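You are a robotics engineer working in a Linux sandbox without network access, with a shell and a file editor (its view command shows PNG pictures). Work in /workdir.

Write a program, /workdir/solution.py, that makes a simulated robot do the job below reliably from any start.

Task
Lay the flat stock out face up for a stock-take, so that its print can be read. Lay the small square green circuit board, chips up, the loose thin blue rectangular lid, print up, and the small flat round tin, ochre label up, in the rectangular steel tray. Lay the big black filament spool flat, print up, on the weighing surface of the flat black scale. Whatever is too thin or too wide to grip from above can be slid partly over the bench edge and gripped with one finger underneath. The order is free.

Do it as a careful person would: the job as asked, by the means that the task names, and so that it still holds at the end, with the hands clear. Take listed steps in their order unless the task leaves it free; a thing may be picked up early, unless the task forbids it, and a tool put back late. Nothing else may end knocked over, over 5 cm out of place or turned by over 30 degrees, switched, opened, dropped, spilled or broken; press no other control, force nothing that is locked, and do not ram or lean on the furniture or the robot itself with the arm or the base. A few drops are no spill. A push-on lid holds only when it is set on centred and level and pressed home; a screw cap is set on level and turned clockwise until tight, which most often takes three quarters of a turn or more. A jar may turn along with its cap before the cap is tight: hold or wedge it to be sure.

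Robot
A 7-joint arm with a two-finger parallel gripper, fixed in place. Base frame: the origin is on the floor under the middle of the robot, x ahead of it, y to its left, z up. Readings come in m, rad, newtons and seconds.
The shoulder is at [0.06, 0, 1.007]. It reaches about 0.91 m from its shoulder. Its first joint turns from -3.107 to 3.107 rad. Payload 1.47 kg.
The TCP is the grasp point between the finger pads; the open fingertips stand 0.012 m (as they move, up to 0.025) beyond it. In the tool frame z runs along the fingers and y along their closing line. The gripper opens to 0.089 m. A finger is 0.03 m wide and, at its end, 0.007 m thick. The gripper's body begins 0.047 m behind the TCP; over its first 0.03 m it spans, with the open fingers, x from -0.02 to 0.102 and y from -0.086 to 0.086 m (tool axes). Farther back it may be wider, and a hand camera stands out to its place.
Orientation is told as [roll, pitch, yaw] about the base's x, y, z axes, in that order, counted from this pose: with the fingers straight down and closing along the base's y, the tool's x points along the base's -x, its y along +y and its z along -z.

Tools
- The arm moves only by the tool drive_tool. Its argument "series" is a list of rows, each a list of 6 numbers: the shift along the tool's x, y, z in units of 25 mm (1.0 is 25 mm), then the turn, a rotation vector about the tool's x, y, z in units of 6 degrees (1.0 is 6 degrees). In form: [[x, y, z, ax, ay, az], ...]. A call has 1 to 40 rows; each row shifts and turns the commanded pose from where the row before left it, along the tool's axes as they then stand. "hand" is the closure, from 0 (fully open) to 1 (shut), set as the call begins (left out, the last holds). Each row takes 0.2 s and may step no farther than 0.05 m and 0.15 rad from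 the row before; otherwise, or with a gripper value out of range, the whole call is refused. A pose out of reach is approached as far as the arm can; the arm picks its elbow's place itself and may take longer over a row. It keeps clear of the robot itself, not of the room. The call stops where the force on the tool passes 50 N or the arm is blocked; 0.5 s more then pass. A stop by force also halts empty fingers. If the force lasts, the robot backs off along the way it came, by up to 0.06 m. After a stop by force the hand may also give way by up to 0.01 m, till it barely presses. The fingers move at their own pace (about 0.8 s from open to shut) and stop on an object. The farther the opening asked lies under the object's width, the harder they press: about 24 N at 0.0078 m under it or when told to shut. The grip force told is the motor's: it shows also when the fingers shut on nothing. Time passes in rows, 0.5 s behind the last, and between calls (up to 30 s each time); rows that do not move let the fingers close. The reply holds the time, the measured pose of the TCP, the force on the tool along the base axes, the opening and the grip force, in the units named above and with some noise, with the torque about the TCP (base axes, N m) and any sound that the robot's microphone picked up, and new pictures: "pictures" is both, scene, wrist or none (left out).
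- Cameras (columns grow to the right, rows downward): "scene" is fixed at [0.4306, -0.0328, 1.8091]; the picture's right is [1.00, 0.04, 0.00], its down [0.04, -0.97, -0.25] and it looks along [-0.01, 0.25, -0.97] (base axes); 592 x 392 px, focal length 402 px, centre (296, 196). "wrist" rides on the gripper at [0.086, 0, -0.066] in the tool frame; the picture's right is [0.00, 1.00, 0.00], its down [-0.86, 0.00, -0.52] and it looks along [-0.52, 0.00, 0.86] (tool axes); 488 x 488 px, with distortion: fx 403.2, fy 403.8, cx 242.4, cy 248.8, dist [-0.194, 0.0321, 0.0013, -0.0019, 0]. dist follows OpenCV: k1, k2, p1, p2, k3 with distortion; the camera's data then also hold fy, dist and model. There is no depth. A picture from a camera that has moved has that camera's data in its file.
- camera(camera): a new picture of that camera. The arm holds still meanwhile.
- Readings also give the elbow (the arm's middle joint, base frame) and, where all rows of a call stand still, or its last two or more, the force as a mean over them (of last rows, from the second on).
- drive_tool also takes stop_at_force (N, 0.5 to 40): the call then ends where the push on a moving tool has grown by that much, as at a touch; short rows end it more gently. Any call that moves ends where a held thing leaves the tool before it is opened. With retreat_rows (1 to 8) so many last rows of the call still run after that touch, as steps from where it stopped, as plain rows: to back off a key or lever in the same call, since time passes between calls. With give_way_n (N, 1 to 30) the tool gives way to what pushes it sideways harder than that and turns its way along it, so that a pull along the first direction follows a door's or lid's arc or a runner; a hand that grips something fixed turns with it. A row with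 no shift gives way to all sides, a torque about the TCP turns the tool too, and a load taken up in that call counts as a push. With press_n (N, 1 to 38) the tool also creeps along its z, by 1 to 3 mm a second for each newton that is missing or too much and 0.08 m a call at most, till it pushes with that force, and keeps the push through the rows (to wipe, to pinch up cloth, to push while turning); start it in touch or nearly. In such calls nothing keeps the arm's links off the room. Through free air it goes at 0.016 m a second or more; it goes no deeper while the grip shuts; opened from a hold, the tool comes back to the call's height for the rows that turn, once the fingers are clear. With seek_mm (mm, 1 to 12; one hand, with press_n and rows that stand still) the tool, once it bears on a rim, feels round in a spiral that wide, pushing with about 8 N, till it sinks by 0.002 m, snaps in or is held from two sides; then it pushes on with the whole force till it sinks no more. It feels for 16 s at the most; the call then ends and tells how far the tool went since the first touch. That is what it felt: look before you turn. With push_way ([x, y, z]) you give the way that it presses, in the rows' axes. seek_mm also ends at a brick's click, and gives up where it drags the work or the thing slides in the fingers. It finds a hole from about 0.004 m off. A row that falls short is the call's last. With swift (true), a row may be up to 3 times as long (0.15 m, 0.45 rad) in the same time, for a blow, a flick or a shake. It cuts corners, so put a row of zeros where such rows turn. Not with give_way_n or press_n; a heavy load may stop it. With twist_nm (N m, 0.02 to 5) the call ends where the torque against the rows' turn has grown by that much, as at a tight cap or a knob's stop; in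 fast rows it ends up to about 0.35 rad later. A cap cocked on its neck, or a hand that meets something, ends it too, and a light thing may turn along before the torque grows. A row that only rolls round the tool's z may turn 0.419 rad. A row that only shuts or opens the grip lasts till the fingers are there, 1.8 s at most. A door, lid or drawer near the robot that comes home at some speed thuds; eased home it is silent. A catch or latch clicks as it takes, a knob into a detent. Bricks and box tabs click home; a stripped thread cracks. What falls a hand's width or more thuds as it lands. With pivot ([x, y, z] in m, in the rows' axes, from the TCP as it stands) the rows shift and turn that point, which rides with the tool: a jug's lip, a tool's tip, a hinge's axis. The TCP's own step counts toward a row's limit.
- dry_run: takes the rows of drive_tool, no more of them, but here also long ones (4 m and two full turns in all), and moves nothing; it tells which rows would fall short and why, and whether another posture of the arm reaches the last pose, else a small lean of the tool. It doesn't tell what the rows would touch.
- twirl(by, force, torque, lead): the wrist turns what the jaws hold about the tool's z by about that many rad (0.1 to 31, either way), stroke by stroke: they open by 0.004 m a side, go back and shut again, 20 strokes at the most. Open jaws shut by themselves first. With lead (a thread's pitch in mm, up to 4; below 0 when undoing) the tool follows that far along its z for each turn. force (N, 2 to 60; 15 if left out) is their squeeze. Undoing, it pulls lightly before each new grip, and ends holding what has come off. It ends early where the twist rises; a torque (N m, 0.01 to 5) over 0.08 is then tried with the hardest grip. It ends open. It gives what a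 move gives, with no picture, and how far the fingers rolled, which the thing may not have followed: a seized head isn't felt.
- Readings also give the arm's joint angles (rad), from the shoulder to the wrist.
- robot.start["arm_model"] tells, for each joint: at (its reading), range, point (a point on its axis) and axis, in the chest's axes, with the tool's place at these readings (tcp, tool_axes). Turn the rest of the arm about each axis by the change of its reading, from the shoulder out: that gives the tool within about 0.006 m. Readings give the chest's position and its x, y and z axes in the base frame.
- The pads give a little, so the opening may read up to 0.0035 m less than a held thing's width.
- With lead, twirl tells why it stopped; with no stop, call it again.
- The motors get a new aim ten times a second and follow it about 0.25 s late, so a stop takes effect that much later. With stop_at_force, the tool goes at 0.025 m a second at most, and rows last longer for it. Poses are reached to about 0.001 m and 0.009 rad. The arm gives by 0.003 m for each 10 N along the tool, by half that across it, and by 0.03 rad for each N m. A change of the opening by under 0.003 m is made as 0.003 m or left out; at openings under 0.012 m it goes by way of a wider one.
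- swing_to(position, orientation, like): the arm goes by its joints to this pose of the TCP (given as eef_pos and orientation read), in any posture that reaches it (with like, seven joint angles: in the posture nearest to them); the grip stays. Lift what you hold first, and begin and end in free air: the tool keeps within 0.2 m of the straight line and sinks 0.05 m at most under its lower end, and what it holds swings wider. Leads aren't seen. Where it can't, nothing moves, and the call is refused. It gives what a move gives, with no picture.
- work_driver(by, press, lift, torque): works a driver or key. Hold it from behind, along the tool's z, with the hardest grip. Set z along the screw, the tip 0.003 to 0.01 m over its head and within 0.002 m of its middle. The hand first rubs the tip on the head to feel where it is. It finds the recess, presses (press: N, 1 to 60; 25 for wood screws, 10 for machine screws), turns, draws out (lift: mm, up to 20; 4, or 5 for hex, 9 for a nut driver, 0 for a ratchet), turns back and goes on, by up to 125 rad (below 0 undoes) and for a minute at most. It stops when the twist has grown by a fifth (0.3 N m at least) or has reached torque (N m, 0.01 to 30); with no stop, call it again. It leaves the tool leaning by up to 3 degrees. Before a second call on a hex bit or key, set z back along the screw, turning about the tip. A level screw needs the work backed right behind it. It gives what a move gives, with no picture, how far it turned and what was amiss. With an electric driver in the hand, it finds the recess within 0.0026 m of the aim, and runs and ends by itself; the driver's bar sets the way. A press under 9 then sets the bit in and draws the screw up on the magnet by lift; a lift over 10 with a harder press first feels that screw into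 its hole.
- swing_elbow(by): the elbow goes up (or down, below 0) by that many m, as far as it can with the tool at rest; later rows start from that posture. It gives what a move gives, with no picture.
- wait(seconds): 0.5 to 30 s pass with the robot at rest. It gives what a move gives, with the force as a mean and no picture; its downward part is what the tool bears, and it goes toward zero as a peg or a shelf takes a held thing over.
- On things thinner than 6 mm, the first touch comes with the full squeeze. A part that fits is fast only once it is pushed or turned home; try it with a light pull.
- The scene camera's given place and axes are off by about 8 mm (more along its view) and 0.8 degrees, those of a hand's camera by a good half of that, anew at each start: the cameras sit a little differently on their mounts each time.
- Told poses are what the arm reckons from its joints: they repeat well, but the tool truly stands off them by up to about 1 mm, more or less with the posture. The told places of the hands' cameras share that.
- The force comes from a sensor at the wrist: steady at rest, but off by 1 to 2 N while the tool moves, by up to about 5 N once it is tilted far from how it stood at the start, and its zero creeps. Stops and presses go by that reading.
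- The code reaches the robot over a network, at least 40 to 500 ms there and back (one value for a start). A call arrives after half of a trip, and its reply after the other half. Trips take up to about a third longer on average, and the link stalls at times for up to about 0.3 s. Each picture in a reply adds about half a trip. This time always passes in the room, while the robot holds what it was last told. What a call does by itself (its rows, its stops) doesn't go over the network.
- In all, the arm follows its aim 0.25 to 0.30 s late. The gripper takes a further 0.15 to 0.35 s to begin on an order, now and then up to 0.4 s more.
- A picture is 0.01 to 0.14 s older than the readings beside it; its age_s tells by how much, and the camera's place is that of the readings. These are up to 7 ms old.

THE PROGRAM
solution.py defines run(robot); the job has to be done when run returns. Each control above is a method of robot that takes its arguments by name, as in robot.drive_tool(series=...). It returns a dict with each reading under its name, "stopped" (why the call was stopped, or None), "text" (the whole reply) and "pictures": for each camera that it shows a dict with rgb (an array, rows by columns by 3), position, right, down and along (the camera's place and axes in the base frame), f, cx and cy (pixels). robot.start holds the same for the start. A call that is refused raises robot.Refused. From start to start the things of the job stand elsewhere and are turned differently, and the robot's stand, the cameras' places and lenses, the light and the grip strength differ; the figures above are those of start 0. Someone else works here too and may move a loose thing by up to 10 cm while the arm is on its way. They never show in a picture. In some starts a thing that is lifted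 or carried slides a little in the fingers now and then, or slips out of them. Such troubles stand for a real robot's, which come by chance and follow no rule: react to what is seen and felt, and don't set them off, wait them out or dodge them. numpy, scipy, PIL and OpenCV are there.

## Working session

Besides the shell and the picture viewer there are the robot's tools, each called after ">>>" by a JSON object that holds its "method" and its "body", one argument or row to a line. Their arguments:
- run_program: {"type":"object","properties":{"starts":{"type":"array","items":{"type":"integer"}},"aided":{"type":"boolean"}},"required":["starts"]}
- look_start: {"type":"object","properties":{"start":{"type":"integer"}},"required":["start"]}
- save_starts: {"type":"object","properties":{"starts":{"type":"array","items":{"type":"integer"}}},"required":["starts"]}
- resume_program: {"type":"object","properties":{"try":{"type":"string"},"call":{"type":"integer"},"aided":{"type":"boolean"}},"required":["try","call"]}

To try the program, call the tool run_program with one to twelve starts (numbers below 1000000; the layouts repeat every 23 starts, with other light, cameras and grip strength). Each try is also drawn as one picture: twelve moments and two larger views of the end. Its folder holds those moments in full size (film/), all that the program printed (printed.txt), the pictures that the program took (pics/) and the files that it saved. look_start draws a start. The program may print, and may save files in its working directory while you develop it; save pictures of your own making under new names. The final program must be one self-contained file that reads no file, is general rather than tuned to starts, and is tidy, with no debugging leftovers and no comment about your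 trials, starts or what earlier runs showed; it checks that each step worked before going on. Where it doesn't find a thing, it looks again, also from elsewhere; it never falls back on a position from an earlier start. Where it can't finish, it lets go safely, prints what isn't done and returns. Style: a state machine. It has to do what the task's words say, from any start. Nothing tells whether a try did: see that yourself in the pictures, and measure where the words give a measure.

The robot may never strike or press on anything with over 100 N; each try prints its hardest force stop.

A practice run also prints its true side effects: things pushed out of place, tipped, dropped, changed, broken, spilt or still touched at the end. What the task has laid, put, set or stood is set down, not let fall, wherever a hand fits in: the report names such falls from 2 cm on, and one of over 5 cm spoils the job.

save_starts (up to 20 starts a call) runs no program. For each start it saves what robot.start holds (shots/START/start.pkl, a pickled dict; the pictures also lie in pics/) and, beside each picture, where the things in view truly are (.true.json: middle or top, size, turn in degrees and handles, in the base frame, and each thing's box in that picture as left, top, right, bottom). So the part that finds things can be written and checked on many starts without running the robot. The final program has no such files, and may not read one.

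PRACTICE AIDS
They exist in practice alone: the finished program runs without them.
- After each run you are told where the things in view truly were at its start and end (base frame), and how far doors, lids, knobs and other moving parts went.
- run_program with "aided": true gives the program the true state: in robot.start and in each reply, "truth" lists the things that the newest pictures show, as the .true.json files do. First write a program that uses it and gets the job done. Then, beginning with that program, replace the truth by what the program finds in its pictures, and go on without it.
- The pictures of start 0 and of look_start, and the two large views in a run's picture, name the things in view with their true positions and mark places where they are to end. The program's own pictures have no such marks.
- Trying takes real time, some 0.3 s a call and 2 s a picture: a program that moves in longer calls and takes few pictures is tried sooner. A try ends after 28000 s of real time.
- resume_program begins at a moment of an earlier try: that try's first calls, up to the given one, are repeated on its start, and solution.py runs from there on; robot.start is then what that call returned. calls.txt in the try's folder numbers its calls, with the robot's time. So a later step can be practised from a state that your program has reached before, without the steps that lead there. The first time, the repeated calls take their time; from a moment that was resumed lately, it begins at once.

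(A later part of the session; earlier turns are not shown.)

View /workdir/dev/m2.png

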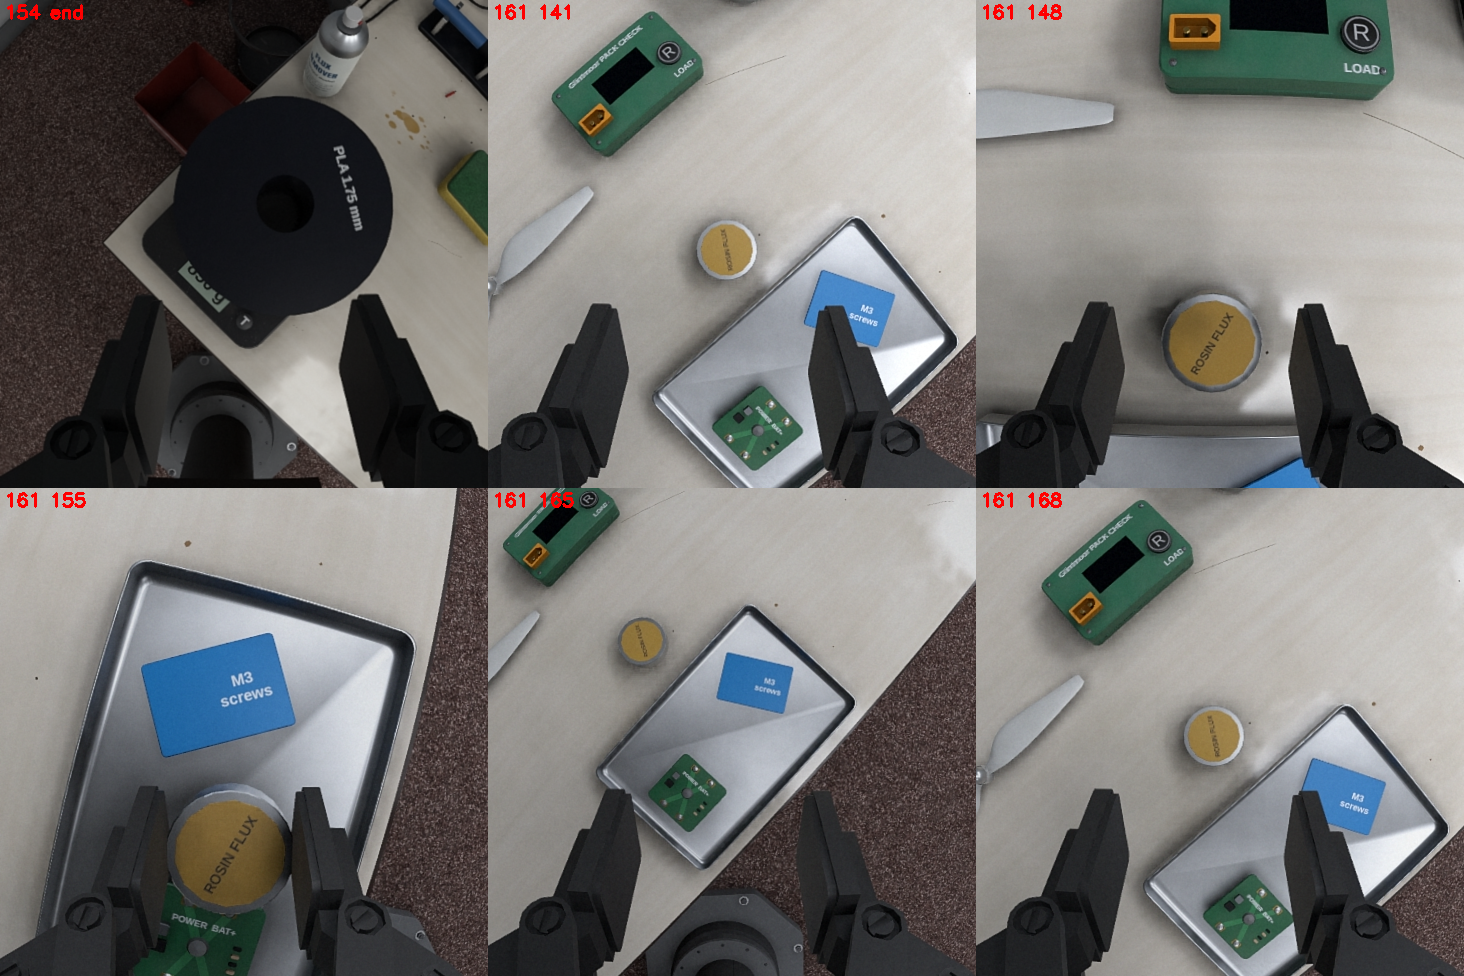

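```bash
cd /workdir && python -m py_compile solution.py && grep -nE "^(import|from) " solution.py; grep -nE "open\(|imread|imwrite|pickle|truth|np\.load|np\.save|TODO|debug|start [0-9]|trial" solution.py; for d in runs/043_* runs/044_*; do cmp -s $d/solution.py solution.py || echo differs $d; done; for d in runs/043_* runs/044_*; do echo "$d $(grep -c '^done' $d/printed.txt) | $(grep -v '^done' $d/printed.txt | tr '\n' ';')"; done
```

```text
6:from above. A state machine (Job) looks again before each grip, checks each step and repeats what
9:import itertools
10:import math
11:from dataclasses import dataclass, replace
13:import cv2
14:import numpy as np
15:from scipy.optimize import least_squares
16:from scipy.spatial.transform import Rotation
runs/043_start141 4 | board, grip: it has moved;
runs/043_start142 4 | 
runs/043_start143 4 | 
runs/043_start144 4 | 
runs/043_start145 4 | lid, carry: stopped in row 20: the held thing left the tool; the commanded pose is now the measured one;
runs/043_start146 4 | 
runs/043_start147 4 | 
runs/043_start148 4 | tin, grip: stopped in row 4: the held thing left the tool; the commanded pose is now the measured one;
runs/043_start149 4 | 
runs/043_start150 4 | 
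runs/043_start151 4 | 
runs/043_start152 4 | 
runs/044_start153 4 | 
runs/044_start154 4 | 
runs/044_start155 4 | 
runs/044_start156 4 | spool, grip: it has moved;
runs/044_start157 4 | 
runs/044_start158 4 | lid, carry: stopped in row 9: the held thing left the tool; the commanded pose is now the measured one;
runs/044_start159 4 | 
runs/044_start160 4 | 
runs/044_start161 4 | tin, lay: it touches down too high;
runs/044_start162 4 | 
runs/044_start163 4 | 
```

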